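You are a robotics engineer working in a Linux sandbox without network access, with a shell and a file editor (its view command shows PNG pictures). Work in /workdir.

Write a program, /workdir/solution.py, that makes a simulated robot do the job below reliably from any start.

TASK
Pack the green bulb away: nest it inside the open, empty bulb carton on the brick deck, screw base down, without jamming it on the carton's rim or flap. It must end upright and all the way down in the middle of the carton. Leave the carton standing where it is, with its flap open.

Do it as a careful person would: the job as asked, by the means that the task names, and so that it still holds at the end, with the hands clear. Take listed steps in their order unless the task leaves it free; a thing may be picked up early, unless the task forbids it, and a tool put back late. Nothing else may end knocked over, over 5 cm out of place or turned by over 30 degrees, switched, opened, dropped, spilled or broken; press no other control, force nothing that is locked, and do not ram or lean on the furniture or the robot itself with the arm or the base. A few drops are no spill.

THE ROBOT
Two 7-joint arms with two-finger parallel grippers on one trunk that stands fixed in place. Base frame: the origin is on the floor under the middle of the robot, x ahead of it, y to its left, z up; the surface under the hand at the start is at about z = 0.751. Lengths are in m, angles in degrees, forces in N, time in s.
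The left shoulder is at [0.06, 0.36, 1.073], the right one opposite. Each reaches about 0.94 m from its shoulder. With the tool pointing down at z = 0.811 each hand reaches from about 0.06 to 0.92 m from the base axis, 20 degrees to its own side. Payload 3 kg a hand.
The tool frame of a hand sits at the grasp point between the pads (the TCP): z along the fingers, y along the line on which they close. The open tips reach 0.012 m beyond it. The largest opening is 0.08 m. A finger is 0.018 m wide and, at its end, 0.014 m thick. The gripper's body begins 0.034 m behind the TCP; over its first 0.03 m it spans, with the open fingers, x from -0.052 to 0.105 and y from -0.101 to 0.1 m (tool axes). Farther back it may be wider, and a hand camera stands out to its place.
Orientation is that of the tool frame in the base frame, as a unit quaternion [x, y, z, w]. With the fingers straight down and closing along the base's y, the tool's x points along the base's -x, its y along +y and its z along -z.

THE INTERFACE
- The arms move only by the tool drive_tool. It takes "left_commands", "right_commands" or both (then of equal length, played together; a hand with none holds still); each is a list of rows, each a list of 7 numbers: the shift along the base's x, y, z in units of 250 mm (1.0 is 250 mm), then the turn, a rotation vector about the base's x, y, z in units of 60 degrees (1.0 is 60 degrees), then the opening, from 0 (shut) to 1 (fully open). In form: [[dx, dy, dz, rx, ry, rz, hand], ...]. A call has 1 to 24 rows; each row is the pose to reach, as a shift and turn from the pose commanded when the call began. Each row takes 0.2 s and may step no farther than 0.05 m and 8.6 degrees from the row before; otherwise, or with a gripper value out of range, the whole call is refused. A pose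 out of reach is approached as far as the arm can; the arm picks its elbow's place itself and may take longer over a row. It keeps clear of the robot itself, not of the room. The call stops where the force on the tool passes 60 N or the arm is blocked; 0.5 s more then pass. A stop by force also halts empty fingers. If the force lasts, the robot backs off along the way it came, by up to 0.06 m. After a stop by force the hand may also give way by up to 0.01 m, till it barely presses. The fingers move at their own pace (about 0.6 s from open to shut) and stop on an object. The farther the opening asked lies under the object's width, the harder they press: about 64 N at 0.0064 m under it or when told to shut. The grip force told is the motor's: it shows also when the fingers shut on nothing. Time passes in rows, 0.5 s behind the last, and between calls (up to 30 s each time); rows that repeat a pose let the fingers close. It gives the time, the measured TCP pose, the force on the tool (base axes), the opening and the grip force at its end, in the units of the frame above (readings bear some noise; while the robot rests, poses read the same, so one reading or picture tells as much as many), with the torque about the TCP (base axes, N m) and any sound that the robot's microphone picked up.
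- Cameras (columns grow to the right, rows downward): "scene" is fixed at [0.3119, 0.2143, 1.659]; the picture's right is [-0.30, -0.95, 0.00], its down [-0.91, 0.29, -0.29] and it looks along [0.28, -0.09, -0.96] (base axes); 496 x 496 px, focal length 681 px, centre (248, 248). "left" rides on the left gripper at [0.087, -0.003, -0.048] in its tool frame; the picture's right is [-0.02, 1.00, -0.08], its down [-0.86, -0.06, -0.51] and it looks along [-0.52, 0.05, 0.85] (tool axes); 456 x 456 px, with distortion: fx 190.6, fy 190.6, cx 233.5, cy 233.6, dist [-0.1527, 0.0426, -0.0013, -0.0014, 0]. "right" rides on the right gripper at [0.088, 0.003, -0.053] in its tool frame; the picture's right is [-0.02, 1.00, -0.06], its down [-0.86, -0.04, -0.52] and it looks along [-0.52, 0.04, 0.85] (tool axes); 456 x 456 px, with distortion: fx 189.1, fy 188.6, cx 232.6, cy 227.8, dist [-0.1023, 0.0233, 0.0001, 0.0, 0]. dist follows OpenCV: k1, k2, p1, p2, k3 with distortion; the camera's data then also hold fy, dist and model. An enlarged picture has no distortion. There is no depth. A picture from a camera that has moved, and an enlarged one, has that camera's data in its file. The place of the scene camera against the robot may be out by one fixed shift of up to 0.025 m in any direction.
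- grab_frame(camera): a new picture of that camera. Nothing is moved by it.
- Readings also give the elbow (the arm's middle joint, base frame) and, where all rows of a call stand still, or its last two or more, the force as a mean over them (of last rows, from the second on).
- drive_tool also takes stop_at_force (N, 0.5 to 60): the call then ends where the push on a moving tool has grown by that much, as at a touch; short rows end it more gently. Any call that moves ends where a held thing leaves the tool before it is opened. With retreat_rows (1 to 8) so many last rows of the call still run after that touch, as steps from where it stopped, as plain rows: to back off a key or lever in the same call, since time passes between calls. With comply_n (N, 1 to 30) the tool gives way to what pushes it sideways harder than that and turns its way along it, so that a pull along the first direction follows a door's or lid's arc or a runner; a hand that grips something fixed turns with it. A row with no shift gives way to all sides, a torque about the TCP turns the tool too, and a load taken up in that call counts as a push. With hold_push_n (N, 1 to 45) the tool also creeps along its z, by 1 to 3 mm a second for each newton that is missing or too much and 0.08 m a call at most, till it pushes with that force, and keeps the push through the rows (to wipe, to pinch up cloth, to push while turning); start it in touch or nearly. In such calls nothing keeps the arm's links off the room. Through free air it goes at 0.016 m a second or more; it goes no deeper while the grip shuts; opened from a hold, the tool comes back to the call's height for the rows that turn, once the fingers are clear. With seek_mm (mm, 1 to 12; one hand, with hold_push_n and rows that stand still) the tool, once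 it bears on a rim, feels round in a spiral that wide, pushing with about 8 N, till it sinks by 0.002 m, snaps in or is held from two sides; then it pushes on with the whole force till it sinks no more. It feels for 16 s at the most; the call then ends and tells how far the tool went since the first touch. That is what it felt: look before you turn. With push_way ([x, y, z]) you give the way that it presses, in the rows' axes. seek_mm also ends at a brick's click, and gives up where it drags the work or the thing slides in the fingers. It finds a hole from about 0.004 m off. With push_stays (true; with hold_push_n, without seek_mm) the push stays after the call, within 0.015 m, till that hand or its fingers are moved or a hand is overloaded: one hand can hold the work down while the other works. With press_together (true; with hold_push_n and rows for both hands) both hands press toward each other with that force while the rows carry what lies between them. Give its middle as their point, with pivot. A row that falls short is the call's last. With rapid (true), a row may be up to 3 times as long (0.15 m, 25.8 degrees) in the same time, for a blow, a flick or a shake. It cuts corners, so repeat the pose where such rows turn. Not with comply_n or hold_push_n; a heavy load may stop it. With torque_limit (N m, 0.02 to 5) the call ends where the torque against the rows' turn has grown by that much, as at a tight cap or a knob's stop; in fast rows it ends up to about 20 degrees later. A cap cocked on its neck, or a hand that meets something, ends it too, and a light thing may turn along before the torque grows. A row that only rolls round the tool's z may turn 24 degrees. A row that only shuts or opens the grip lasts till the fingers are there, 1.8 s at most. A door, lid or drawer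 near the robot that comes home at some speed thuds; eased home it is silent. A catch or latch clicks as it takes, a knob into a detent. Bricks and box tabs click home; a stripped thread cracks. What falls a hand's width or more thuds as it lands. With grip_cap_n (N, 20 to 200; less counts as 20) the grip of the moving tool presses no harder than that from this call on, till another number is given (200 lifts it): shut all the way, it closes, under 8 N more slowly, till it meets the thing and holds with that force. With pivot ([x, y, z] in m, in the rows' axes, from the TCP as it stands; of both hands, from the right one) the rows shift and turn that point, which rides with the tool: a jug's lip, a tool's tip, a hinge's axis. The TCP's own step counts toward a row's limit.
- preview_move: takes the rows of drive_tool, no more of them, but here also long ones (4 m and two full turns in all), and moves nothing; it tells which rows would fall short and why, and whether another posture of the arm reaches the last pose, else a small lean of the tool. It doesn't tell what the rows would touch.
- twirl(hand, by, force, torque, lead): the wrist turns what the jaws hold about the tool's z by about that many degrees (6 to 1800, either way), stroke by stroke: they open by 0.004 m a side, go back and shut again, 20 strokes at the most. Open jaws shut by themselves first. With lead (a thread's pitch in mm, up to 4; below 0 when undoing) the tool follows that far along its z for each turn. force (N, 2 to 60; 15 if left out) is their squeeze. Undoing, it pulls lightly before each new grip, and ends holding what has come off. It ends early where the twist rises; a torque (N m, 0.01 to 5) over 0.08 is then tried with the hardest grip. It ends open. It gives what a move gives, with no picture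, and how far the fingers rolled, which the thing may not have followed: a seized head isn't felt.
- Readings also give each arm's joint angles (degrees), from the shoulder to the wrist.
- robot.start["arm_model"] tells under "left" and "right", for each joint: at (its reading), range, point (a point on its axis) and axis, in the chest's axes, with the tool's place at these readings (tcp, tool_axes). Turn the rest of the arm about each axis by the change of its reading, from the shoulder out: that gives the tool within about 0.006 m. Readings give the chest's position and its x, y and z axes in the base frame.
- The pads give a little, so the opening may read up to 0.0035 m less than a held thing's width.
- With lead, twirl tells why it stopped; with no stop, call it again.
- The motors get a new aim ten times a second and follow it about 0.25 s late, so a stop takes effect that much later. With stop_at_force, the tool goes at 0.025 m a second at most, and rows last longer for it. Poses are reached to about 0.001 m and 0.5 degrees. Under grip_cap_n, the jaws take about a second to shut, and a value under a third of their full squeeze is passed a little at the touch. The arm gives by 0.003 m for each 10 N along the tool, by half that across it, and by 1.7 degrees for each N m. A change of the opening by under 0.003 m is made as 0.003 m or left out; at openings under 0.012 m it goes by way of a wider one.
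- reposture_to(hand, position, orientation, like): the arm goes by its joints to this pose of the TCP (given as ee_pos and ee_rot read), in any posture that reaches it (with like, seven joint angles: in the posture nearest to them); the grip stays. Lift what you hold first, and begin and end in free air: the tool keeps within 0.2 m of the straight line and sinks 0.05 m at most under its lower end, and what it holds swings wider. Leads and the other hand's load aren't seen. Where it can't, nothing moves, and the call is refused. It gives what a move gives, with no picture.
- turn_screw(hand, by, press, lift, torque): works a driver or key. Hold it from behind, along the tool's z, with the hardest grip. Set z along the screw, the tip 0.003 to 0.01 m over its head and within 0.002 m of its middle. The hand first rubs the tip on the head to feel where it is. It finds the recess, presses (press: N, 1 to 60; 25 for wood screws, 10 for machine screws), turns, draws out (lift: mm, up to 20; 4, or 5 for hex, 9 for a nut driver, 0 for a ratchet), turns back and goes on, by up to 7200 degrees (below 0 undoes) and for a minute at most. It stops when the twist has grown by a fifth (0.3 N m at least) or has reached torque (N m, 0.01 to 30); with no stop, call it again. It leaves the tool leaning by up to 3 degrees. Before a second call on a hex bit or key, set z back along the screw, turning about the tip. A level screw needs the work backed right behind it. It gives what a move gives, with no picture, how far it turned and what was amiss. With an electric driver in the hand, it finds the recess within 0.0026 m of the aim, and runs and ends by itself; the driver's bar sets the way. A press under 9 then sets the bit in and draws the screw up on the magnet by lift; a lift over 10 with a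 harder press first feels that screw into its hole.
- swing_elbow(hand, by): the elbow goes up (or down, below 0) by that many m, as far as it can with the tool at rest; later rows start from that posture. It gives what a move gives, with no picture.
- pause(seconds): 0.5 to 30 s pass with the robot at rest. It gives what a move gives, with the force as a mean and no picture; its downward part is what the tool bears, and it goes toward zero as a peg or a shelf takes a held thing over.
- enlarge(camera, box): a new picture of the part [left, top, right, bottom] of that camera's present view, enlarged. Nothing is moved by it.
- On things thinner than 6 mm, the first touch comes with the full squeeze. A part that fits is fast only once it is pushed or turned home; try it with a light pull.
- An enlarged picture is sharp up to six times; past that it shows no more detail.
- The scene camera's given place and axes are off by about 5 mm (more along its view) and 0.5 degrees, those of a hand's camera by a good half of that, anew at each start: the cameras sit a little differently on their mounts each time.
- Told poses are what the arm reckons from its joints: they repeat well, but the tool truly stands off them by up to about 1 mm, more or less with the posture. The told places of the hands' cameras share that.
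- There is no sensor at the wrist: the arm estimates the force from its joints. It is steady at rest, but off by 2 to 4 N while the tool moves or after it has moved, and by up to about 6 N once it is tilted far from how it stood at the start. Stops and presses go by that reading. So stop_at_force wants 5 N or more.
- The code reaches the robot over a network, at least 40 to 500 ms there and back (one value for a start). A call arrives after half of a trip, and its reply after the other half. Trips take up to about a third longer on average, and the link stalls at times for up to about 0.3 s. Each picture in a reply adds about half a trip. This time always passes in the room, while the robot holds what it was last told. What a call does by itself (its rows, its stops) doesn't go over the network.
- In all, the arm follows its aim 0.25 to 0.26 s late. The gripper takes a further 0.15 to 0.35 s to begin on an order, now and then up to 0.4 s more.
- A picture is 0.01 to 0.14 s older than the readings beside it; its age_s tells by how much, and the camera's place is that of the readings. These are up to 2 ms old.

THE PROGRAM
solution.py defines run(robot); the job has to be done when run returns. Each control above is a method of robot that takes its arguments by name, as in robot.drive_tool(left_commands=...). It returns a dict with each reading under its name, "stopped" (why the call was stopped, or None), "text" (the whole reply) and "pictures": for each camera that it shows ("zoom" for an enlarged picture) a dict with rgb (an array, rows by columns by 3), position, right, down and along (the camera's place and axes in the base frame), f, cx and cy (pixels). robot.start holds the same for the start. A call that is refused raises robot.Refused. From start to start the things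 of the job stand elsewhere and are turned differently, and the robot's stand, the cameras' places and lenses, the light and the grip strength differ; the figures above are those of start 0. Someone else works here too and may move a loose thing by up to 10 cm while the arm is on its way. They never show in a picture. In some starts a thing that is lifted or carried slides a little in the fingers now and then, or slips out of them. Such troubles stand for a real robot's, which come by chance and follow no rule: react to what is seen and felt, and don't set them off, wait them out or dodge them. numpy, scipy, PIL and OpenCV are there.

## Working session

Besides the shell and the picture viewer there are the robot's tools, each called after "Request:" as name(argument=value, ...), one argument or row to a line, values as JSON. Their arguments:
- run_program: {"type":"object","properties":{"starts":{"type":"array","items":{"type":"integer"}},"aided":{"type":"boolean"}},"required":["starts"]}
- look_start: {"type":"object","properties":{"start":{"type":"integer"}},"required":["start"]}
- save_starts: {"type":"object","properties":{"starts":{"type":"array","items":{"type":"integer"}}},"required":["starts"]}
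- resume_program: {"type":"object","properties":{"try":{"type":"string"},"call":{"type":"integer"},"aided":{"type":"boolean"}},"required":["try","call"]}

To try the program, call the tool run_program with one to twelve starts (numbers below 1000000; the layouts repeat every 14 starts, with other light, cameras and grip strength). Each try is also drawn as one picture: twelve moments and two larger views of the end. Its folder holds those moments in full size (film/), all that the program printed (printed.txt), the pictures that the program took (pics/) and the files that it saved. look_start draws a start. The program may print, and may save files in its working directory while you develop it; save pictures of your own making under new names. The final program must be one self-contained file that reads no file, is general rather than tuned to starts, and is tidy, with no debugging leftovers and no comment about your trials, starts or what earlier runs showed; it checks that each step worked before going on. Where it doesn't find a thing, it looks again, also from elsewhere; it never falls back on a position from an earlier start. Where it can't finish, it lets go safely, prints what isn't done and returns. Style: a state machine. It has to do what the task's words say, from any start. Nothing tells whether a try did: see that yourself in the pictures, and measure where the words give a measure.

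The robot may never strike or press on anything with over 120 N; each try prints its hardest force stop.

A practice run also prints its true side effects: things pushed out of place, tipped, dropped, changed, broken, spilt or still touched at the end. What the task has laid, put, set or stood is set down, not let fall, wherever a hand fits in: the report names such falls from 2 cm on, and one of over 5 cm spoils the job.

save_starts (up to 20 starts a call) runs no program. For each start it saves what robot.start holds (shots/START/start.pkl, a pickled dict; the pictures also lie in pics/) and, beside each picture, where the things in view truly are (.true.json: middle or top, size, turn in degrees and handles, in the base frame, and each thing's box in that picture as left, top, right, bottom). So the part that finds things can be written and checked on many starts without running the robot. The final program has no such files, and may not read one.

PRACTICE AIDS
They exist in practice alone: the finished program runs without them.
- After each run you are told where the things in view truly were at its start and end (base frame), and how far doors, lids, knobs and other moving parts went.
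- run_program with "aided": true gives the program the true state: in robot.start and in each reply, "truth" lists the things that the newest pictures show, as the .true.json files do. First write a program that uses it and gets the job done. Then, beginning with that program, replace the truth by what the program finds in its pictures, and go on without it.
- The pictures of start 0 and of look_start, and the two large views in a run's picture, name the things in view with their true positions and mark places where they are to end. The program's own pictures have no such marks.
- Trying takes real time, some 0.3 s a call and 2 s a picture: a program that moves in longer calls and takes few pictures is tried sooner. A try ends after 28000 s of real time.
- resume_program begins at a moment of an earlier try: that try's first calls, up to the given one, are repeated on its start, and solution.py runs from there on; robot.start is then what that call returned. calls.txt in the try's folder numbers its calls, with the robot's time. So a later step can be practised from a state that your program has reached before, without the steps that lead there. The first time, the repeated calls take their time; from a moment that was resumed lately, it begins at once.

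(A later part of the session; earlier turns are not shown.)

```bash
cd /workdir/dev; wc p1.py p2.py; cat p2.py
```

```text
  492  2993 23307 p1.py
  680  3333 32412 p2.py
 1172  6326 55719 total


# ---------------------------------------------------------------- moving

@dataclass(frozen=True)
class Pose:
    """A tool pose. Without yaw the camera is on the robot's side; pitch raises the camera."""
    place: np.ndarray
    yaw: float = 0.0
    pitch: float = 0.0
    roll: float = 0.0

    @staticmethod
    def from_turn(place, turn, near_yaw):
        yaw, pitch, roll = (turn * FINGERS_DOWN.inv()).as_euler("ZYX", degrees=True)
        return Pose(np.asarray(place, float), near_yaw + wrapped(yaw - near_yaw), pitch, roll)

    @cached_property
    def turn(self):
        return Rotation.from_euler("ZYX", self.angles, degrees=True) * FINGERS_DOWN

    @property
    def angles(self):
        return np.array([self.yaw, self.pitch, self.roll])

    def to_base(self, points):
        return self.place + self.turn.apply(points)

    def to_tool(self, points):
        return self.turn.apply(points - self.place, inverse=True)

    def shifted(self, shift):
        return replace(self, place=self.place + shift)

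    def backed(self, length):
        return replace(self, place=self.to_base([0.0, 0.0, -length]))

    def raised_to(self, height):
        return self.shifted(max(height - self.place[2], 0.0) * UP)

    def bringing(self, point, target):
        """The pose shifted so that a point of the tool frame comes onto the target."""
        return self.shifted(target - self.to_base(point))

    def towards(self, other, share):
        return Pose(self.place + share * (other.place - self.place), *self.angles + share * (other.angles - self.angles))

    def steps_to(self, other, step, turn_step):
        angle = np.degrees((other.turn * self.turn.inv()).magnitude())
        return max(np.linalg.norm(other.place - self.place) / step, angle / turn_step)


def clearance(pose, balls, deck):
    """The least gap from the open gripper to the deck and to rows of (x, y, z, radius)."""
    centres = pose.to_tool(balls[:, :3])
    gaps = []
    for box in (BODY_BOX, FINGERS_BOX):
        outside = np.maximum(box[0] - centres, centres - box[1])
        distances = np.linalg.norm(np.maximum(outside, 0.0), axis=1) + np.minimum(outside.max(1), 0.0)
        gaps += [*(distances - balls[:, 3]), pose.to_base(list(product(*box.T)))[:, 2].min() - deck]
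    return min(gaps)


class Arm:
    """One arm with its gripper and camera."""

    def __init__(self, robot, name):
        self.robot, self.name = robot, name
        self.mirror = np.array([1.0, 1.0 if name == "left" else -1.0, 1.0])
        self.shoulder = robot.start["chest position"] + SHOULDER * self.mirror
        self.reading = robot.start
        self.yaw = 0.0      # counted on through whole turns
        self.opening = 1.0
        self.mount = None   # of the camera, once it is calibrated
        self.lens = None    # the camera in the tool frame

    @property
    def pose(self):
        turn = Rotation.from_quat(self.reading[f"{self.name}_ee_rot"])
        return Pose.from_turn(self.reading[f"{self.name}_ee_pos"], turn, self.yaw)

    @property
    def width(self):
        return self.reading[f"{self.name}_gripper_width"]

    def azimuth(self, place):
        return bearing(place - self.shoulder)

    def easiest_yaw(self, place):
        return self.azimuth(place) - 45.0 * self.mirror[1]

    def posed(self, place, yaw, pitch):
        """That pose, with the yaw counted the way round that the wrist can turn."""
        return Pose(place, self.easiest_yaw(place) + wrapped(yaw - self.easiest_yaw(place)), pitch)

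    def stretch(self, pose):
        x, y, z = pose.to_tool(self.shoulder)
        return np.hypot(z + WRIST_BEHIND, np.hypot(x, y) - WRIST_ASIDE)

    def strain(self, pose):
        """Near 0 for an easy pose, near 1 at a limit of the arm, infinite past it."""
        twist = abs(pose.yaw - self.easiest_yaw(pose.place)) / YAW_RANGE
        spare = LONGEST_STRETCH - self.stretch(pose)
        return twist ** 6 + np.exp(-spare / 0.015) if twist <= 1.0 and spare >= 0.0 else np.inf

    def drawn_in(self, pose):
        """The pose, brought nearer to the shoulder if it is out of reach."""
        excess = max(self.stretch(pose) - LONGEST_STRETCH - 0.005, 0.0)
        return pose.shifted(-1.15 * excess * heading(self.azimuth(pose.place)))

    def sighting(self, target, point, yaw, pitch):
        """A pose that has the target at that point of the tool frame, leaning back as the reach demands."""
        easiest = self.easiest_yaw(target)
        upright = Pose(target, easiest + np.clip(wrapped(yaw - easiest), 15 - YAW_RANGE, YAW_RANGE - 15), pitch)
        for lean in range(0, 44, 4):
            leaning = Rotation.from_rotvec(np.radians(lean) * heading(self.azimuth(target) - 90))
            pose = Pose.from_turn(target, leaning * upright.turn, upright.yaw).bringing(point, target)
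            if self.stretch(pose) < LONGEST_STRETCH - 0.01:
                break
        return pose

    def route(self, start, goal, step, turn_step):
        """Evenly spaced poses on the straight way, both ends included."""
        shares = np.linspace(0.0, 1.0, 41)
        poses = [start] + [self.drawn_in(start.towards(goal, share)) for share in shares[1:]]
        rows = np.cumsum([0.0] + [a.steps_to(b, step, turn_step) + 1e-9 for a, b in zip(poses, poses[1:])])
        marks = np.interp(np.linspace(0.0, rows[-1], int(rows[-1]) + 2), rows, np.arange(len(poses)))
        return [poses[int(mark)].towards(poses[int(np.ceil(mark))], mark % 1) for mark in marks]

    def rows(self, poses):
        here = self.pose
        rows = [[*(pose.place - here.place) / 0.25, *np.degrees((pose.turn * here.turn.inv()).as_rotvec()) / 60,
                 self.opening] for pose in poses]
        return {f"{self.name}_commands": np.array(rows).tolist()}

    def can_follow(self, stops):
        stops = [self.pose] + stops
        poses = [pose for a, b in zip(stops, stops[1:]) for pose in self.route(a, b, 0.3, 70.0)[1:]]
        return f"{self.name} hand would fall short" not in self.robot.preview_move(**self.rows(poses[:24]))

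    def move(self, goal, step=FAST, **options):
        """Goes straight to the pose, easing in and out. Tells whether it got there."""
        poses = self.route(self.pose, goal, step, TURN_STEP)
        for first in range(0, len(poses) - 1, 20):
            leg = poses[first:first + 21]
            eased = [leg[0].towards(leg[1], 0.35), *leg[1:-1], leg[-1].towards(leg[-2], 0.35), leg[-1]]
            self.reading = self.robot.drive_tool(**self.rows(eased), **options)
            self.yaw = leg[-1].yaw
            if self.reading["stopped"] or self.pose.steps_to(leg[-1], 0.006, 3.0) > 1.0:
                return False
        return self.pose.steps_to(goal, 0.006, 3.0) <= 1.0

    def travel(self, goal, height, step=FAST):
        """Goes to the pose by way of the free air at that height or above. Tells whether it got there."""
        for stop in (self.pose.raised_to(height), goal.raised_to(height), goal):
            stop = self.drawn_in(stop)
            there = self.pose.steps_to(stop, 0.002, 1.0) < 1.0 and abs(stop.yaw - self.pose.yaw) < 180.0
            if not there and not self.move(stop, step):
                return False
        return True

    def set_opening(self, width):
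        self.opening = min(width / FULL_OPENING, 1.0)
        self.reading = self.robot.drive_tool(**self.rows([self.pose] * 4), grip_cap_n=GRIP_FORCE)

    def look(self):
        picture = self.robot.grab_frame(camera=self.name)["pictures"][self.name]
        if self.lens is None:
            self.lens = View(picture)
            self.lens.origin = self.pose.to_tool(self.lens.origin)
            self.lens.axes = self.pose.turn.as_matrix().T @ self.lens.axes
        return View(picture, self.mount)

    def look_closely(self, centres, radius):
        """An enlarged view of all that is within the radius of these places."""
        if self.lens is None:
            self.look()
        around = radius * np.concatenate([self.lens.axes.T, -self.lens.axes.T])
        pixels = self.lens.project(np.concatenate([self.pose.to_tool(centre) + around for centre in centres]))
        low, high = np.clip([pixels.min(0), pixels.max(0)], 0, self.lens.size)
        half = np.clip((high - low).max() / 2, 38, self.lens.size.min() / 2)
        middle = np.clip((low + high) / 2, half, self.lens.size - half)
        box = [int(edge) for edge in (*middle - half, *middle + half)]
        return View(self.robot.enlarge(camera=self.name, box=box)["pictures"]["zoom"], self.mount)


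# ---------------------------------------------------------------- the job

class State(Enum):
    FIND_BULB = auto()
    MEASURE_BULB = auto()
    FIND_CARTON = auto()
    MEASURE_CARTON = auto()
    PLAN = auto()
    APPROACH = auto()
    GRIP = auto()
    CARRY = auto()
    NEST = auto()
    RELEASE = auto()
    VERIFY = auto()
    SET_DOWN = auto()
    GIVE_UP = auto()
    DONE = auto()


@dataclass
class Hold:
    """How an arm holds the bulb, or is going to. The bulbs are given in its tool frame."""
    arm: Arm
    bulb: Bulb
    for_carton: bool            # otherwise the bulb is first stood down somewhere else
    as_gripped: Bulb = None
    first_look: Bulb = None

    @property
    def pitch(self):
        """Of the tool, when the bulb hangs upright."""
        return np.degrees(np.arctan2(self.bulb.axis[0], -self.bulb.axis[2]))


def bulb_in_tool(bulb, pose):
    return replace(bulb, centre=pose.to_tool(bulb.centre), axis=pose.turn.apply(bulb.axis, inverse=True))


def bulb_in_base(bulb, pose):
    return replace(bulb, centre=pose.to_base(bulb.centre), axis=pose.turn.apply(bulb.axis))


def cheapest(options):
    return sorted((option for option in options if np.isfinite(option[0])), key=lambda option: option[0])


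class Job:
    """The state machine: each state is the method of its name and returns the next state."""

    def __init__(self, robot):
        self.robot = robot
        self.arms = [Arm(robot, name) for name in HANDS]
        self.start_height = min(arm.pose.place[2] for arm in self.arms)
        self.arm = None             # the one at work; the other is parked
        self.views = []             # wide pictures of the deck as it is now
        self.bulb_lead = None       # where the globe seems to be
        self.carton_lead = None
        self.bulb_misses, self.carton_misses = [], []
        self.bulb = None            # as it last stood or lay on the deck
        self.carton = None
        self.carton_confirmed = False  # by a second measurement with the bulb in hand
        self.deck = None
        self.grasp = None           # the planned (pose, hold)
        self.hold = None
        self.trouble = "the bulb is not in the carton"

    def run(self):
        state, visits = State.FIND_BULB, Counter()
        while state not in (State.DONE, State.GIVE_UP):
            visits[state] += 1
            if visits[state] > MOST_VISITS:
                state = self.fail(f"the step {state.name} keeps being needed again")
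                continue
            try:
                state = getattr(self, state.name.lower())()
            except self.robot.Refused as refusal:
                state = self.fail(f"the robot refused a call in step {state.name}: {refusal}")
        if state is State.GIVE_UP:
            self.give_up()
        else:
            print("Done: the green bulb is down in the middle of the carton.")

    def fail(self, trouble):
        self.trouble = trouble
        return State.GIVE_UP

    # ------------------------------------------------------------ shared by the states

    @property
    def globe_level(self):
        return self.deck + self.bulb.foot

    @property
    def rim_level(self):
        return self.globe_level + CARTON_RIM_SHARE * self.bulb.crown

    @property
    def free_height(self):
        """The height at which the working hand, with what it holds, passes over everything on the deck."""
        if self.bulb is None:
            return self.start_height if self.bulb_lead is None else self.bulb_lead[2] + 0.15
        flap_top = self.rim_level + 1.3 * self.bulb.radius
        return flap_top + 0.03 + (self.bulb.foot if self.held_bulb() else 0.015)

    def held_bulb(self):
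        """The bulb where it hangs in the working hand, or None."""
        return bulb_in_base(self.hold.bulb, self.arm.pose) if self.hold and self.hold.arm is self.arm else None

    def lost_bulb(self):
        """Whether the fingers have shut further than the globe lets them; the hold is then forgotten."""
        if self.hold and abs(self.hold.arm.width - 2 * self.bulb.radius + 0.003) > 0.008:
            self.bulb_lead = np.append(self.hold.arm.pose.place[:2], self.bulb.centre[2])
            self.hold.arm.set_opening(FULL_OPENING)
            self.hold = None
            return True
        return False

    def engage(self, arm):
        """Makes this arm the working one, after parking the other out of its way."""
        if arm is not self.arm:
            self.arm = next(other for other in self.arms if other is not arm)
            parked = Pose(PARKING * self.arm.mirror).raised_to(max(self.start_height, self.free_height))
            self.arm.travel(parked, self.free_height)
            self.arm = arm
        return arm

    def arm_for(self, place):
        """The working arm if it reaches that place with ease, else the nearer one."""
        if self.arm and self.arm.stretch(Pose(place)) < LONGEST_STRETCH - 0.02:
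            return self.arm
        return self.engage(min(self.arms, key=lambda arm: arm.stretch(Pose(place))))

    def sight(self, target, point, yaw, pitch):
        self.arm.travel(self.arm.sighting(target, point, yaw, pitch).raised_to(self.free_height), self.free_height)

    def scene_view(self):
        return View(self.robot.grab_frame(camera="scene")["pictures"]["scene"])

    def lookouts(self, near):
        """Fresh sets of pictures: from where the hands are, round a likely place, then along the whole deck."""
        yield [arm.look() for arm in self.arms] + [self.scene_view()]
        level = self.start_height - FAR_SIGHT[2] if self.bulb is None else self.globe_level
        spots = [] if near is None else [(near[0] + ahead, near[1]) for ahead in (0.0, -0.09, 0.09)]
        spots += [(x, y) for y in (0.3, 0.0, -0.3) for x in (0.55, 0.72)]
        for x, y in spots:
            target = np.array([x, y, level])
            arm = self.arm_for(target)
            self.sight(target, FAR_SIGHT, arm.azimuth(target), 0.0)
            yield [arm.look(), self.scene_view()]

    def obstacles(self):
        """Rows of (x, y, z, radius) for the carton's top and, wherever steep pictures show it, the red bulb."""
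        balls = [[*point, 0.0] for point in self.carton.top_points()]
        for view in self.views:
            for _, rough in spot_globes(view, RED):
                place = view.at_level(rough, self.globe_level)
< truncated lines 346-389 >
...ge(0, 360, 15)]
        return cheapest((self.cost(hold.arm, pose, balls), pose) for pose in poses)

    def direct_ways(self, arms, bulb, balls):
        """(cost, grasp pose, hold, final pose) for taking a standing bulb straight into the carton."""
        options = []
        for arm in arms:
            nestings = {}
            for cost, pose, hold in self.grasps(arm, bulb, True, balls):
                if pose.pitch not in nestings:
                    nestings[pose.pitch] = self.nestings(hold, balls)
                options += [(cost + more + abs(end.yaw - pose.yaw) / 300, pose, hold, end)
                            for more, end in nestings[pose.pitch]]
        return cheapest(options)

    def free_spots(self, balls):
        """Places for the globe on the bare deck, from where the bulb was on towards the carton."""
        line = np.linspace(self.bulb.centre, self.carton.centre, 2 + int(flat_distance(
            self.bulb.centre, self.carton.centre) / 0.04))[:, :2]
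        spots = [np.append(point, self.globe_level) for point in line]
        spots += [spots[0] + [0.0, aside, 0.0] for aside in (-0.04, 0.04, -0.08, 0.08)]
        return [spot for spot in spots if (flat_distance(balls[:, :3], spot) - balls[:, 3]).min() > 1.6 * self.bulb.radius]

    def stopovers(self, balls):
        """(cost, spot) for the free spots from which the bulb can go straight into the carton."""
        options = []
        for spot in self.free_spots(balls):
            ways = self.direct_ways(self.arms, replace(self.bulb, centre=spot, axis=UP), balls)
            options += [(way[0] + 2.0 * flat_distance(spot, self.bulb.centre), spot) for way in ways[:1]]
        return options

    def see_bulb(self, view, expected, place):
        """The bulb as one close view shows it near the expected place, or None."""
        traces = [(view, trace_glass(view, expected.centre))]
        if traces[0][1] is None:
            return None
        bulb, _ = fit_bulb(expected, traces, place)
        return bulb if agreement(bulb, traces).min() > 0.3 else None

    def see_carton(self, view, expected):
        """The carton as one close view shows it near the expected place, or None."""
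        traces = [(view, trace_rim(view, expected, self.held_bulb()))]
        sides = len(traces[0][1])
        if sides < 2:
            return None
        carton, _ = fit_carton(expected, traces, size=0.01)
        convincing = sides > 2 or flat_distance(carton.centre, expected.centre) < 0.002
        return replace(carton, half=expected.half) if convincing and agreement(carton, traces).min() > 0.6 else None

    def follow_hold(self, view):
        """Notes how far the bulb has slid and swung in the fingers since the first look at it there."""
        hold, pose = self.hold, self.arm.pose
        seen = self.see_bulb(view, self.held_bulb(), 0.003)
        if seen is None:
            return
        hinge = pose.turn.apply([0.0, 1.0, 0.0])
        seen.axis = Rotation.from_rotvec(np.radians(swing_about(hinge, view, seen)) * hinge).apply(seen.axis)
        seen = bulb_in_tool(seen, pose)
        hold.first_look = hold.first_look or seen
        slide = seen.centre - hold.first_look.centre
        swing = turn_between(hold.first_look.axis, seen.axis)
        hold.bulb = replace(hold.as_gripped, centre=hold.as_gripped.centre + slide * (abs(slide) > SLIDE_NOISE))
        if np.degrees(swing.magnitude()) > SWING_NOISE:
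            hold.bulb.axis = swing.apply(hold.bulb.axis)

    def withdraw(self, length):
        self.arm.move(self.arm.pose.backed(length), STEADY)

    # ------------------------------------------------------------ the states

    def find_bulb(self):
        self.views = []
        for views in self.lookouts(self.bulb_lead):
            self.views += views
            for place in locate_globes(views):
                if sum(flat_distance(place, miss) < 0.05 for miss in self.bulb_misses) < 2:
                    self.bulb_lead = place
                    return State.MEASURE_BULB
        return self.fail("the green bulb is nowhere to be seen")

    def measure_bulb(self):
        self.bulb_misses.append(self.bulb_lead)
        arm = self.arm_for(self.bulb_lead)
        self.sight(self.bulb_lead, FAR_SIGHT, arm.azimuth(self.bulb_lead), 0.0)
        wide = arm.look()
        self.views.append(wide)
        spots = [place for _, place in spot_globes(wide) if flat_distance(place, self.bulb_lead) < 0.16]
        if not spots:
            return State.FIND_BULB
        if self.carton and flat_distance(wide.at_level(spots[0], self.globe_level), self.carton.centre) < 0.025:
            return State.VERIFY

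        bulb, traces = Bulb(spots[0], UP, USUAL_RADIUS), []
        for point, turn, pitch in ((FAR_SIGHT, 0, 0), (NEAR_SIGHT, 0, 5), (NEAR_SIGHT, 60, -20), (NEAR_SIGHT, -60, -20)):
            self.sight(bulb.centre, point, arm.azimuth(bulb.centre) + turn, pitch)
            view = arm.look_closely([bulb.centre], 0.07)
            traces.append((view, trace_glass(view, bulb.centre)))
            if traces[-1][1] is None:
                return State.FIND_BULB
            bulb, _ = fit_bulb(bulb, traces[-1:], 0.02)
            self.bulb_lead = bulb.centre
        for _ in range(2):
            bulb, mount = fit_bulb(bulb, traces, 0.03, 0.1 * bulb.lying, 0.1, calibrate=True)
            fitted, bulb = bulb, likeliest_stance(bulb, traces)
        if agreement(fitted, traces).min() < 0.55:
            return State.FIND_BULB

        self.bulb, arm.mount, self.bulb_lead, self.bulb_misses = fitted, mount, fitted.centre, []
        self.deck = fitted.centre[2] - (fitted.radius if fitted.lying else fitted.foot)
        return State.MEASURE_CARTON if self.carton_lead else State.FIND_CARTON

    def find_carton(self):
        half = CARTON_HALF_SHARE * self.bulb.radius
        at_hand = [] if self.carton_misses else [self.views]
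        leads = []
        for count, views in enumerate(chain(at_hand, self.lookouts(self.carton and self.carton.centre))):
            for view in views:
                for score, carton in spot_cartons(view, self.rim_level, half, ROOM_LOW, ROOM_HIGH):
                    misses = sum(flat_distance(carton.centre, miss) < 0.04 for miss in self.carton_misses)
                    leads.append((score / 2 ** misses, carton))
            score, carton = max(leads, key=lambda lead: lead[0], default=(0.0, None))
            if score > 0.14 - 0.012 * count:
                self.carton_lead = carton
                return State.MEASURE_CARTON
        return self.fail("the open carton is nowhere to be seen")

    def measure_carton(self):
        lead, self.carton_lead = self.carton_lead, None
        self.carton_misses.append(lead.centre)
        arm = self.arm_for(lead.centre)
        ahead = arm.azimuth(lead.centre)
        across_flap = wrapped(2 * (lead.yaw + 90 - ahead)) / 2
        self.sight(lead.centre, NEAR_SIGHT, ahead + across_flap, 5.0)
        self.views.append(arm.look())
        found = spot_cartons(self.views[-1], lead.centre[2], lead.half, lead.centre - 0.17, lead.centre + 0.17)
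        if self.lost_bulb():
            return State.FIND_BULB
        if not found or found[0][0] < 0.1:
            return State.FIND_CARTON

        carton, views = found[0][1], []
        side = np.copysign(60.0, across_flap)
        for turn, pitch in ((across_flap, 5), (side, -20), (-side, -20)):
            self.sight(carton.centre, NEAR_SIGHT, ahead + turn, pitch)
            views.append((arm.look_closely([carton.centre], 0.06), self.held_bulb()))
        if self.lost_bulb():
            return State.FIND_BULB
        for count in (1, 3):
            traces = [(view, trace_rim(view, carton, held)) for view, held in views[:count]]
            if min(len(trace) for _, trace in traces) < 2 or sum(len(trace) for _, trace in traces) < 3 * count:
                return State.FIND_CARTON
            carton, mount = fit_carton(carton, traces, 0.01 * (count > 1), 0.1, arm.mount is None and count > 1)
        if agreement(carton, traces).min() < 0.6 or abs(carton.centre[2] - lead.centre[2]) > 0.015:
            return State.FIND_CARTON

        self.carton_confirmed = bool(self.hold) and flat_distance(carton.centre, self.carton.centre) < 0.003
        self.carton, self.carton_lead, self.carton_misses = carton, carton, []
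        arm.mount = mount if arm.mount is None else arm.mount
        return State.CARRY if self.hold else State.PLAN

    def plan(self):
        balls = self.obstacles()
        arms = [arm for arm in self.arms if arm.mount is not None]

        def ways():
            if not self.bulb.lying:
                yield from self.direct_ways(arms, self.bulb, balls)[:60:6]
            stopovers, detours = self.stopovers(balls), []
            for arm in arms:
                best = {pose.pitch: (cost, pose, hold) for cost, pose, hold in self.grasps(arm, self.bulb, False, balls)[::-1]}
                for (cost, pose, hold), (onward, spot) in product(best.values(), stopovers):
                    detours += [(cost + more + onward, pose, hold, end) for more, end in self.restings(hold, spot, balls)[:1]]
            yield from cheapest(detours)[:10]

        for _, pose, hold, end in ways():
            self.engage(hold.arm)
            if hold.arm.can_follow([pose.backed(0.1), pose, pose.shifted(0.15 * UP), end.shifted(0.12 * UP), end]):
                self.grasp = pose, hold
                return State.APPROACH
        return self.fail("no hand can take the bulb to the carton without hitting something")

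    def approach(self):
        goal, _ = self.grasp
        if not self.arm.travel(goal.backed(0.12), self.free_height):
            return State.FIND_BULB
        for back in (0.12, 0.045, 0.0):
            arrived = back > 0.1 or self.arm.move(goal.backed(back), STEADY, stop_at_force=1.5 * TOUCH_FORCE)
            seen = arrived and self.see_bulb(self.arm.look_closely([self.bulb.centre], 0.06), self.bulb, 0.005)
            if not seen or np.linalg.norm(goal.to_tool(seen.centre)[:2]) > 0.005:
                self.arm.move(goal.backed(0.12), STEADY)
                self.arm.mount = None
                return State.FIND_BULB
        return State.GRIP

    def grip(self):
        _, self.hold = self.grasp
        self.arm.set_opening(0.0)
        if self.lost_bulb():
            self.withdraw(0.1)
            return State.FIND_BULB
        gripped = bulb_in_tool(self.bulb, self.arm.pose)
        self.hold.bulb = self.hold.as_gripped = replace(gripped, centre=gripped.centre * [1.0, 0.0, 1.0])
        self.follow_hold(self.arm.look_closely([self.bulb.centre], 0.06))
        self.arm.move(self.arm.pose.shifted(0.015 * UP), SLOW)
        if self.lost_bulb():
            self.withdraw(0.1)
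            return State.FIND_BULB
        return State.CARRY if self.hold.for_carton else State.SET_DOWN

    def carry(self):
        arm = self.engage(self.hold.arm)
        nestings = self.nestings(self.hold, self.obstacles())
        arrived = nestings and arm.travel(nestings[0][1].raised_to(self.free_height), self.free_height, STEADY)
        if self.lost_bulb():
            return State.FIND_BULB
        return State.NEST if arrived else State.SET_DOWN

    def nest(self):
        arm, balls = self.arm, self.obstacles()
        for above in (self.bulb.foot + 0.01, 0.5 * self.bulb.foot, 0.0):
            view = arm.look_closely([self.held_bulb().centre, self.carton.centre], 0.055)
            carton = self.see_carton(view, self.carton)
            if carton is None and not self.carton_confirmed:
                return State.MEASURE_CARTON
            self.carton = self.carton_lead = carton or self.carton
            self.follow_hold(view)
            nestings = self.nestings(self.hold, balls)
            if not nestings:
                return State.SET_DOWN
            goal = min((pose for _, pose in nestings), key=lambda pose: abs(pose.yaw - arm.pose.yaw))
            goal = goal.shifted(above * UP)
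            arm.move(goal, SLOW, stop_at_force=TOUCH_FORCE)
            if self.lost_bulb():
                return State.VERIFY
            if arm.pose.steps_to(goal, 0.005, 3.0) > 1.0:
                return State.MEASURE_CARTON
        return State.RELEASE

    def release(self):
        self.arm.set_opening(self.arm.width + 0.007)
        if self.arm.width < 2 * self.bulb.radius + 0.001:
            return State.RELEASE
        self.hold = None
        self.arm.move(self.arm.pose.shifted(0.06 * UP), STEADY)
        self.arm.set_opening(FULL_OPENING)
        return State.VERIFY

    def verify(self):
        arm = self.arm_for(self.carton.centre)
        self.bulb_lead = np.append(self.carton.centre[:2], self.globe_level)
        for turn in (0, 70, -70):
            self.sight(self.carton.centre, NEAR_SIGHT, self.carton.yaw + turn, 10.0)
            view = arm.look_closely([self.carton.centre], 0.06)
            if trace_glass(view, self.bulb_lead) is None:
                return State.FIND_BULB
            carton = self.see_carton(view, self.carton)
            bulb = self.see_bulb(view, replace(self.bulb, centre=self.bulb_lead, axis=UP), 0.01)
            if (carton and bulb and flat_distance(bulb.centre, carton.centre) < 0.008
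                    and abs(bulb.centre[2] - self.globe_level - 0.002) < 0.012):
                return State.DONE
        return self.fail("it is not seen to sit all the way down in the middle of the carton")

    def set_down(self):
        """Stands the held bulb upright on the deck, where it can be taken afresh."""
        arm = self.engage(self.hold.arm)
        balls = self.obstacles()
        spots = self.stopovers(balls) + [(100.0, spot) for spot in self.free_spots(balls)]
        options = cheapest((cost + onward, pose) for onward, spot in spots
                           for cost, pose in self.restings(self.hold, spot, balls)[:2])
        goal = next((pose for _, pose in options[:12] if arm.can_follow([pose.shifted(0.12 * UP), pose])), self.grasp[0])
        arrived = arm.travel(goal.shifted(0.02 * UP), self.free_height, STEADY)
        if arrived:
            arm.move(goal.shifted(-0.006 * UP), SLOW / 4, stop_at_force=TOUCH_FORCE)
        if self.lost_bulb():
            return State.FIND_BULB
        if np.linalg.norm(arm.pose.place - goal.place) > 0.012:
            return State.SET_DOWN
        self.bulb_lead, self.hold = self.held_bulb().centre, None
        arm.set_opening(FULL_OPENING)
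        self.withdraw(0.06)
        return State.MEASURE_BULB

    def give_up(self):
        try:
            if self.hold:
                self.set_down()
            if self.arm and not self.hold:
                self.arm.move(self.arm.pose.raised_to(self.free_height), STEADY)
        except self.robot.Refused as refusal:
            print(f"The robot refused to clear its hand: {refusal}")
        print(f"Not done: the green bulb is not packed away, as {self.trouble}.")


def run(robot):
    Job(robot).run()
```

```bash
cd /workdir/dev; cat p1.py
```

```text
"""Packs the green bulb, screw base down, into the open bulb carton.

The bulb and the carton are measured by fitting their shapes to the hand cameras' pictures.
The fingers do not fit into the carton beside the globe, so the globe is held by the very
fingertips, lowered until these are just over the rim, and let go there.

Lengths are in metres, angles in degrees, places in the robot's base frame.
"""
from collections import Counter
from dataclasses import dataclass, replace
from enum import Enum, auto
from functools import cached_property
from itertools import chain, product

import cv2
import numpy as np
from scipy.optimize import least_squares
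from scipy.spatial.transform import Rotation

UP = np.array([0.0, 0.0, 1.0])
HANDS = ("left", "right")
RED, GREEN = 0, 1

# Where loose things are looked for: the room in front of the robot, at table heights.
ROOM_LOW = np.array([0.30, -0.75, 0.55])
ROOM_HIGH = np.array([1.00, 0.75, 1.10])

# A household bulb. Its glass is a row of spheres on the axis; all shares are of the globe's radius.
USUAL_RADIUS = 0.030
GLASS_DEPTHS = np.linspace(0.0, 1.6, 17)
GLASS_RADII = np.interp(GLASS_DEPTHS, [0, 0.1, 0.25, 0.5, 0.75, 1.0, 1.25, 1.6],
                        [1, 0.97, 0.915, 0.785, 0.665, 0.575, 0.50, 0.43])
GLASS_FRINGE = 0.16
FOOT_DEPTH = 2.53
LYING_TILT = 77.0

# The carton that goes with a bulb: first guesses as shares of the globe's radius, and its flap.
CARTON_HALF_SHARE = 1.06
CARTON_RIM_SHARE = 1.28
FLAP_SLOPE = 30.0
RIM_CELL = 0.00025

# How far a hand's camera may sit off its told place (m) and axes (rad).
MOUNT_SPREAD = np.array([0.003, 0.003, 0.004, 0.005, 0.005, 0.005])

# The arms.
FINGERS_DOWN = Rotation.from_quat([0.0, 1.0, 0.0, 0.0])
SHOULDER = np.array([0.06, 0.36, 0.0])  # the left one, from the chest
WRIST_BEHIND, WRIST_ASIDE = 0.207, 0.088
LONGEST_STRETCH = 0.705                 # from shoulder to wrist
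YAW_RANGE = 150.0
PARKING = np.array([0.42, 0.55, 0.0])   # of the left hand
FAST, STEADY, SLOW = 0.04, 0.02, 0.005  # steps per row
TURN_STEP = 7.0

# The gripper, in the tool frame.
TIP_LENGTH, TIP_HALF_WIDTH = 0.012, 0.009
FULL_OPENING = 0.08
BODY_BOX = np.array([[-0.052, -0.101, -0.25], [0.105, 0.101, -0.034]])
FINGERS_BOX = np.array([[-TIP_HALF_WIDTH, -0.056, -0.034], [TIP_HALF_WIDTH, 0.056, TIP_LENGTH]])
NEAR_SIGHT = np.array([0.035, 0.0, 0.17])  # where a thing shows well, also past a held bulb
FAR_SIGHT = np.array([0.01, 0.0, 0.26])
GRIP_FORCE = 30.0
TOUCH_FORCE = 7.0

# The job.
SHALLOW_GRIP, DEEP_GRIP = 0.010, 0.003  # the globe's centre beyond the TCP
TIP_GAP = 0.002                         # between fingertips and rim when letting go
SLIDE_NOISE = [0.0025, np.inf, 0.004]   # smaller changes of the held bulb cannot be told from noise
SWING_NOISE = 3.5
MOST_VISITS = 8                         # of any one state


# ---------------------------------------------------------------- geometry

def unit(v):
    return v / np.linalg.norm(v, axis=-1, keepdims=True)


def heading(angle):
    return np.array([np.cos(np.radians(angle)), np.sin(np.radians(angle)), 0.0])


def bearing(v):
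    return np.degrees(np.arctan2(v[1], v[0]))


def wrapped(angle):
    return (angle + 180.0) % 360.0 - 180.0


def flat_distance(a, b):
    return np.linalg.norm((a - b)[..., :2], axis=-1)


def tilt_of(axis):
    return np.degrees(np.arccos(np.clip(axis[2], -1.0, 1.0)))


def turn_between(a, b):
    normal = np.cross(a, b)
    sine = np.linalg.norm(normal)
    return Rotation.from_rotvec(normal / max(sine, 1e-12) * np.arctan2(sine, a @ b))


@dataclass
class Bulb:
    centre: np.ndarray      # of the globe
    axis: np.ndarray        # from the screw base to the crown
    radius: float
    stretch: float = 1.0    # of the length against the width

    @property
    def crown(self):
        return self.radius * self.stretch

    @property
    def foot(self):
        return FOOT_DEPTH * self.crown

    @property
    def lying(self):
        return tilt_of(self.axis) > 45.0

    def ray_gaps(self, origin, rays):
        """How far each ray passes outside the glass."""
        squeeze = np.eye(3) + (1.0 / self.stretch - 1.0) * np.outer(self.axis, self.axis)
        spheres = squeeze @ (self.centre - origin) - np.outer(GLASS_DEPTHS * self.radius, self.axis)
        across = (spheres ** 2).sum(1) - (unit(rays @ squeeze) @ spheres.T) ** 2
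        return (np.sqrt(np.maximum(across, 0.0)) - GLASS_RADII * self.radius).min(1)

    def misfit(self, view, sights):
        return self.ray_gaps(view.origin, sights @ view.axes.T)

    def hides(self, origin, points):
        """Which of the points lie behind the bulb or close to its outline."""
        rays = unit(points - origin)
        base = self.centre - 0.85 * self.foot * self.axis - origin
        return (self.ray_gaps(origin, rays) < 0.004) | (np.linalg.norm(np.cross(rays, base), axis=1) < 0.6 * self.radius)


@dataclass
class Carton:
    centre: np.ndarray      # of the opening, at the rim's height
    yaw: float              # towards the flap
    half: float             # half the opening's width

    def place(self, ahead, aside, up=0.0):
        """A point given in half widths from the middle of the opening."""
        return self.centre + self.half * (ahead * heading(self.yaw) + aside * heading(self.yaw + 90) + up * UP)

    def rim_edges(self):
        corners = [self.place(a, b) for a, b in ((1, -1), (1, 1), (-1, 1), (-1, -1))]
        return [(corners[i], corners[(i + 1) % 4]) for i in range(4)]

    def on_flap(self, out, aside):
        slope = np.radians(FLAP_SLOPE)
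        return self.place(1 + 2.05 * out * np.cos(slope), 1.03 * aside, 2.05 * out * np.sin(slope))

    def flap_edges(self):
        return [(self.on_flap(0, -1), self.on_flap(1, -1)), (self.on_flap(0, 1), self.on_flap(1, 1)),
                (self.on_flap(1, -1), self.on_flap(1, 1))]

    def top_points(self):
        """Points all over the opening and the flap with its tab."""
        steps = np.linspace(-1.05, 1.05, 7)
        return np.array([point for a, b in product(steps, steps)
                         for point in (self.place(a, b), self.on_flap(0.56 * (1 + a), b))])

    def misfit(self, view, trace):
        edges = self.rim_edges()
        return np.concatenate([unit(np.cross(sights @ view.axes.T, edges[side][1] - edges[side][0]))
                               @ (edges[side][0] - view.origin) for side, sights in trace])


class View:
    """One picture with its camera. `mount` corrects the camera's told place and axes."""

    def __init__(self, picture, mount=None):
        self.rgb = np.asarray(picture["rgb"], np.float32)
        self.size = np.array(self.rgb.shape[1::-1])
        self.told_origin = np.asarray(picture["position"], float)
        self.told_axes = np.column_stack([picture["right"], picture["down"], picture["along"]])
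        self.focal = np.array([picture["f"], picture.get("fy", picture["f"])], float)
        self.middle = np.array([picture["cx"], picture["cy"]], float) - 0.5
        self.dist = np.asarray(picture.get("dist", np.zeros(5)), float)
        self.origin, self.axes = self.told_origin, self.told_axes
        if mount is not None:
            self.remount(mount)

    def remount(self, mount):
        self.origin = self.told_origin + self.told_axes @ mount[:3]
        self.axes = self.told_axes @ Rotation.from_rotvec(mount[3:]).as_matrix()

    def distort(self, xy):
        k1, k2, p1, p2, k3 = self.dist
        x, y = xy[..., 0], xy[..., 1]
        r2 = x * x + y * y
        held = np.minimum(r2, 4.0)
        gain = np.maximum(1 + held * (k1 + held * (k2 + held * k3)), 0.7)
        return np.stack([x * gain + 2 * p1 * x * y + p2 * (r2 + 2 * x * x),
                         y * gain + p1 * (r2 + 2 * y * y) + 2 * p2 * x * y], -1)

    def project(self, points):
        local = (points - self.origin) @ self.axes
        xy = np.clip(local[..., :2] / np.maximum(local[..., 2:], 1e-6), -9.0, 9.0)
        return self.middle + self.focal * self.distort(xy)

    def sights(self, pixels):
        """Unit rays through the pixels, in the camera's axes."""
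        seen = (pixels - self.middle) / self.focal
        xy = seen.copy()
        for _ in range(25):
            xy += 0.6 * (seen - self.distort(xy))
        return unit(np.concatenate([xy, np.ones_like(xy[..., :1])], -1))

    def at_level(self, point, level):
        """Where the line of sight through the point comes down to that height."""
        ray = unit(point - self.origin)
        return self.origin + ray * (level - self.origin[2]) / min(ray[2], -0.01)

    def shows(self, pixels, margin=2.0):
        return ((pixels >= margin) & (pixels <= self.size - 1 - margin)).all(-1)

    def sample(self, pixels):
        grid = np.float32(pixels).reshape(-1, pixels.shape[-2], 2)
        colours = cv2.remap(self.rgb, grid, None, cv2.INTER_LINEAR, borderMode=cv2.BORDER_REPLICATE)
        return colours.reshape(*pixels.shape[:-1], 3)


def agreement(shape, traces):
    """The share of the traced outline that lies on the shape, for each (view, trace) pair."""
    return np.array([np.mean(abs(shape.misfit(view, trace)) < 0.001) for view, trace in traces])


def fit_shape(build, count, traces, calibrate):
    """Robustly fits build(x) to (view, trace) pairs, with x in spreads from the guess.
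    With `calibrate` the camera's mount is fitted too. Returns the shape and the mount."""
    def residuals(x, scale):
        shape = build(x)
        for view, _ in traces if calibrate else ():
            view.remount(x[count:] * MOUNT_SPREAD)
        gaps = np.concatenate([shape.misfit(view, trace) for view, trace in traces])
        return np.concatenate([np.sign(gaps) * np.sqrt(np.log1p((gaps / scale) ** 2)), 2.0 * x])

    x = np.zeros(count + len(MOUNT_SPREAD) * calibrate)
    for scale in (0.004, 0.0012, 0.0005):
        x = least_squares(residuals, x, args=(scale,), max_nfev=25, ftol=1e-4).x
    return build(x), x[count:] * MOUNT_SPREAD if calibrate else None


# ---------------------------------------------------------------- seeing the bulb

def tint(view, channel, blur):
    """How strongly each pixel is of pure red or of pure green."""
    red, green, blue = cv2.split(cv2.GaussianBlur(view.rgb, (0, 0), blur))
    if channel == RED:
        return (red - np.maximum(green, blue)) / (red + 8.0) - 0.2
    return np.minimum(green - red, 2.0 * (green - blue)) / (green + 8.0)


def outlines(mask):
    return cv2.findContours(mask.astype(np.uint8), cv2.RETR_EXTERNAL, cv2.CHAIN_APPROX_NONE)[0]


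def spot_globes(view, channel=GREEN):
    """Rough places of the coloured globes in a picture, by their apparent size, best first."""
    strength = tint(view, channel, 0.8)
    found = []
    for outline in outlines(strength > 0.3):
        if cv2.contourArea(outline) < 60:
            continue
        blob = np.zeros(strength.shape, np.uint8)
        cv2.fillPoly(blob, [cv2.convexHull(outline)], 1)
        depth = cv2.distanceTransform(np.pad(blob, 1), cv2.DIST_L2, cv2.DIST_MASK_PRECISE)[1:-1, 1:-1]
        roundness = np.pi * depth.max() ** 2 / blob.sum()
        solidity = cv2.contourArea(outline) / blob.sum()
        if roundness < 0.5 or solidity < 0.72:
            continue
        core = np.argwhere(depth > 0.6 * depth.max())[:, ::-1]
        core = view.sights(core[::1 + len(core) // 400].astype(float))
        border = view.sights(outlines(blob)[0][:, 0].astype(float))
        nearest = (core @ border.T).max(1)
        sine = np.sqrt(1.0 - nearest.min() ** 2)
        place = view.origin + view.axes @ core[nearest.argmin()] * 0.95 * USUAL_RADIUS / sine
        if (place > ROOM_LOW - 0.08).all() and (place < ROOM_HIGH + 0.08).all():
            found.append((np.median(strength[blob > 0]) * solidity * min(roundness, 0.8), place))
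    return sorted(found, key=lambda item: -item[0])


def locate_globes(views, channel=GREEN):
    """Places of the globes that the views show, crossed between the views, best first."""
    spots = [(view, score, place) for view in views for score, place in spot_globes(view, channel)[:4]]
    found = [(score, place) for _, score, place in spots]
    for i, (view_a, score_a, a) in enumerate(spots):
        for view_b, score_b, b in spots[:i]:
            if view_a is view_b:
                continue
            weights = []
            for view, place in ((view_a, a), (view_b, b)):
                span = np.linalg.norm(place - view.origin)
                along = np.outer(place - view.origin, place - view.origin) / span ** 2
                weights.append(along / (0.1 * span) ** 2 + (np.eye(3) - along) / (0.002 + 0.02 * span ** 2) ** 2)
            place = np.linalg.solve(sum(weights), weights[0] @ a + weights[1] @ b)
            if sum((p - place) @ w @ (p - place) for p, w in zip((a, b), weights)) < 16.0:
                found.append((score_a + score_b - np.sqrt(np.trace(np.linalg.inv(sum(weights)))) * 5, place))
    places = []
    for _, place in sorted(found, key=lambda item: -item[0]):
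        if all(np.linalg.norm(place - other) > 0.15 for other in places):
            places.append(place)
    return places


def trace_glass(view, near):
    """Sights along the outline of the green glass that covers the given point, or None."""
    strength = tint(view, GREEN, 1.2)
    pixel = view.project(near)
    reach = view.focal[0] * USUAL_RADIUS / np.linalg.norm(near - view.origin)
    disc = np.zeros(strength.shape, np.uint8)
    cv2.circle(disc, tuple(int(v) for v in pixel), int(0.7 * reach), 1, -1)
    level = np.percentile(strength[disc > 0], 70) if disc.any() else 0.0
    if level < 0.25:
        return None
    mask = cv2.morphologyEx(np.uint8(strength > 0.42 * level), cv2.MORPH_OPEN, np.ones((5, 5), np.uint8))
    shapes = [o for o in outlines(mask) if cv2.contourArea(o) > reach ** 2]
    if not shapes:
        return None
    outline = max(shapes, key=lambda o: cv2.pointPolygonTest(o, tuple(map(float, pixel)), True))[:, 0].astype(float)

    # A fringe of the glass mirrors the room, so the true outline is the sharp step a little outside the green.
    along = unit(np.roll(outline, -12, 0) - np.roll(outline, 12, 0) + 1e-9)
    picks = np.linspace(0, len(outline) - 1, 90).astype(int)
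    points, outward = outline[picks], along[picks, ::-1] * [-1, 1]
    offsets = np.arange(-3.0, 4.0 + GLASS_FRINGE * reach, 0.5)
    strips = points[:, None] + offsets[:, None] * outward[:, None]
    colours = sum(view.sample(strips + side * along[picks, None]) for side in (-3, -1.5, 0, 1.5, 3))
    steps = np.linalg.norm(colours[:, 4:] - colours[:, :-4], axis=2)
    points = points + offsets[steps.argmax(1) + 2, None] * outward
    points = points[view.shows(points, 6.0)]
    return view.sights(points) if len(points) > 40 else None


def fit_bulb(guess, traces, place, axis=0.0, size=0.0, calibrate=False):
    """Fits the bulb to glass traces; place, axis and size tell how unsure the guess is."""
    across = turn_between(UP, guess.axis).as_matrix()[:, :2]

    def build(x):
        return Bulb(guess.centre + place * x[:3], unit(guess.axis + axis * across @ x[3:5]),
                    guess.radius * (1.0 + size * x[5]), guess.stretch + 0.5 * size * x[6])

    return fit_shape(build, 7, traces, calibrate)


def likeliest_stance(bulb, traces):
    """The bulb standing, or lying with its crown in some direction: whichever the outlines bear out."""
    tilt = np.radians(LYING_TILT)
    axes = [UP] + [np.sin(tilt) * heading(angle) + np.cos(tilt) * UP for angle in range(0, 360, 4)]
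    return max((replace(bulb, axis=axis) for axis in axes), key=lambda b: agreement(b, traces).sum())


def swing_about(hinge, view, bulb):
    """By what angle the bulb is turned about that direction, judged by where its green neck meets the base."""
    facing = np.cross(hinge, bulb.axis)
    way = np.sign(facing @ (view.origin - bulb.centre))
    arc = np.linspace(-0.6, 0.6, 15)[:, None]
    collar = (GLASS_RADII[-1] * bulb.radius * (np.cos(arc) * way * facing + np.sin(arc) * hinge)
              - GLASS_DEPTHS[-1] * bulb.crown * bulb.axis)
    angles = -way * np.arange(-30.0, 41.0)
    collars = [bulb.centre + Rotation.from_rotvec(np.radians(angle) * hinge).apply(collar) for angle in angles]
    red, green, blue = np.log(view.sample(view.project(np.array(collars))).mean(1) + 8.0).T
    greenness = np.minimum.accumulate(green - (red + blue) / 2)
    return angles[2 + np.argmax((greenness[:-4] - greenness[4:]) * np.exp(-abs(greenness[4:]) / 0.08))]


# ---------------------------------------------------------------- seeing the carton

def edge_share(across, along):
    """0 to 1: how clearly colour steps across a line rather than along it."""
    return np.maximum(across - 2.0 * along, 0.0) / (across + 10.0)


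def edge_support(view, a, b, slack):
    """How well the picture shows a straight edge within `slack` of the line from a to b."""
    pixels = view.project(np.linspace(a, b, 18)[1:-1])
    seen = view.shows(pixels)
    along = unit(np.gradient(pixels, axis=0) + 1e-9)
    normal = along[:, ::-1] * [-1, 1]
    reach = slack * view.focal[0] / np.linalg.norm(a - view.origin)
    strips = pixels + np.linspace(-reach, reach, 9)[:, None, None] * normal
    steps = [np.linalg.norm(view.sample(strips + d) - view.sample(strips - d), axis=2) for d in (normal, along)]
    return (edge_share(*steps) * seen).mean(1).max()


def carton_likeness(view, carton):
    """0 to 1: whether a plain, pale flap with straight edges stands at a darker opening."""
    grid = list(product((-0.6, -0.2, 0.2, 0.6), repeat=2))
    flap = view.sample(view.project(np.array([carton.on_flap(0.4 + 0.4 * a, b) for a, b in grid])))
    inside = view.sample(view.project(np.array([carton.place(a, b) for a, b in grid])))
    pale, dark = np.median(flap, 0) + 1.0, np.median(inside, 0) + 1.0
    contrast = np.clip((1.0 - dark.mean() / pale.mean()) / 0.3, 0.05, 1.0)
    plain = np.mean(np.linalg.norm(flap - pale, axis=1) < 0.35 * pale.mean())
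    grey = np.prod([np.clip((c.min() / c.max() - 0.45) / 0.25, 0.05, 1.0) for c in (pale, dark + 15.0)])
    edges = np.mean([edge_support(view, a, b, 0.004) for a, b in carton.flap_edges()])
    return contrast * plain * grey * (0.2 + 0.8 * edges)


def spot_cartons(view, rim, half, low, high, cell=0.002):
    """(score, carton) for the square openings that the picture shows at the rim's height, best first."""
    xs, ys = np.arange(low[0], high[0], cell), np.arange(low[1], high[1], cell)
    plane = np.stack([*np.meshgrid(xs, ys), np.full((len(ys), len(xs)), rim)], -1)
    pixels = view.project(plane)
    blur = max(0.3, 0.4 * cell * view.focal[0] / abs(view.origin[2] - rim))
    top = cv2.remap(cv2.GaussianBlur(view.rgb, (0, 0), blur), np.float32(pixels), None, cv2.INTER_LINEAR,
                    borderMode=cv2.BORDER_REPLICATE)
    seen = np.float32(view.shows(pixels))
    gx, gy = (cv2.Scharr(top, -1, *order, scale=1 / 16) for order in ((1, 0), (0, 1)))
    xx, xy, yy = (gx * gx).sum(2), (gx * gy).sum(2), (gy * gy).sum(2)

    def sides(angle, across, along):
        c, s, _ = heading(angle) * half / cell
        size = int(half / cell)
        line = np.zeros((2 * size + 1,) * 2, np.float32)
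        for t in np.linspace(-0.85, 0.85, 4 * size):
            line[round(size + t * c), round(size - t * s)] += 0.25 / size
        lines = cv2.dilate(cv2.filter2D(edge_share(across, along) * seen, -1, line), np.ones((3, 3), np.uint8))
        return [cv2.warpAffine(lines, np.float32([[1, 0, k * c], [0, 1, k * s]]), lines.shape[::-1]) for k in (-1, 1)]

    angles = np.arange(0.0, 90.0, 5.0)
    squares = []
    for angle in angles:
        c, s, _ = np.float32(heading(angle))
        ahead = np.sqrt(np.abs(c * c * xx + 2 * c * s * xy + s * s * yy))
        aside = np.sqrt(np.abs(s * s * xx - 2 * c * s * xy + c * c * yy))
        squares.append(np.prod(np.array(sides(angle, ahead, aside) + sides(angle + 90, aside, ahead)) + 0.03, 0))
    best = cv2.GaussianBlur(np.max(squares, 0), (0, 0), 1.0)
    peaks = np.argwhere((best == cv2.dilate(best, np.ones((7, 7), np.uint8))) & (best > 0.2 ** 4))
    found = []
    for row, column in sorted(peaks, key=lambda p: -best[p[0], p[1]])[:12]:
        angle = angles[np.argmax([square[row, column] for square in squares])]
        for quarter in range(4):
            carton = Carton(plane[row, column].copy(), angle + 90.0 * quarter, half)
            found.append((np.sqrt(best[row, column]) * carton_likeness(view, carton), carton))
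    return sorted(found, key=lambda item: -item[0])


def rim_steps(view, carton, slack, held):
    """For each side of the opening that shows past the held bulb: its number, points along it, shifts
    across it, and how clearly a bright rim gives way to a darker inside at each point and shift."""
    reach = round(slack / RIM_CELL) + 2
    for side, (a, b) in enumerate(carton.rim_edges()):
        points = np.linspace(a, b, 48)[4:-4]
        seen = view.shows(view.project(points), 6.0)
        if held is not None:
            seen &= ~held.hides(view.origin, points)
        if seen.sum() >= 12:
            shifts = np.outer(np.arange(-reach, reach + 1) * RIM_CELL, unit(carton.centre - (a + b) / 2))
            light = np.log(view.sample(view.project(points[seen, None] + shifts)).mean(2) + 40.0)
            rim, inside = light[:, :-4], np.maximum.accumulate(light[:, :3:-1], axis=1)[:, ::-1]
            steps = np.clip(rim - inside, 0.0, 0.5) * np.exp(3.0 * (rim - light.max()))
            yield side, points[seen], shifts[2:-2], steps


def trace_rim(view, carton, held=None):
    """For each side of the opening that shows near the given carton's: (its number, sights along it)."""
    # Opposite sides are first placed together, so that print and shadows are not taken for the rim.
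    pairs = {}
    for side, _, shifts, steps in rim_steps(view, carton, 0.016, held):
        support = np.median(cv2.blur(cv2.dilate(steps, np.ones((1, 9), np.uint8)), (9, 1)), 0) + 0.01
        other = pairs[side % 2][0][::-1] if side % 2 in pairs else 1.0
        pairs[side % 2] = support * other * np.exp(-(shifts ** 2).sum(1) / 0.02 ** 2), shifts
    shift = sum(shifts[support.argmax()] for support, shifts in pairs.values())

    found = []
    for side, points, shifts, steps in rim_steps(view, replace(carton, centre=carton.centre + shift), 0.003, held):
        shares = np.linalg.norm(points - points[0], axis=1) / np.linalg.norm(points[-1] - points[0])
        first, last = np.meshgrid(*[np.arange(len(shifts))] * 2)
        lines = np.rint(first.reshape(-1, 1) * (1 - shares) + last.reshape(-1, 1) * shares).astype(int)
        along = steps[np.arange(len(points)), lines]
        means = np.sqrt(along).mean(1)
        if np.percentile(along[means.argmax()], 30) > 0.015:
            edge = points + shifts[lines[means > 0.98 * means.max()]].mean(0)
            found.append((side, view.sights(view.project(edge[::3]))))
    return found


def fit_carton(guess, traces, height=0.0, size=0.0, calibrate=False):
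    """Fits the carton to rim traces; height and size tell how unsure the guess is in these."""
    def build(x):
        return Carton(guess.centre + x[:3] * [0.01, 0.01, height], guess.yaw + 5.0 * x[3],
                      guess.half * (1.0 + size * x[4]))

    return fit_shape(build, 5, traces, calibrate)
```

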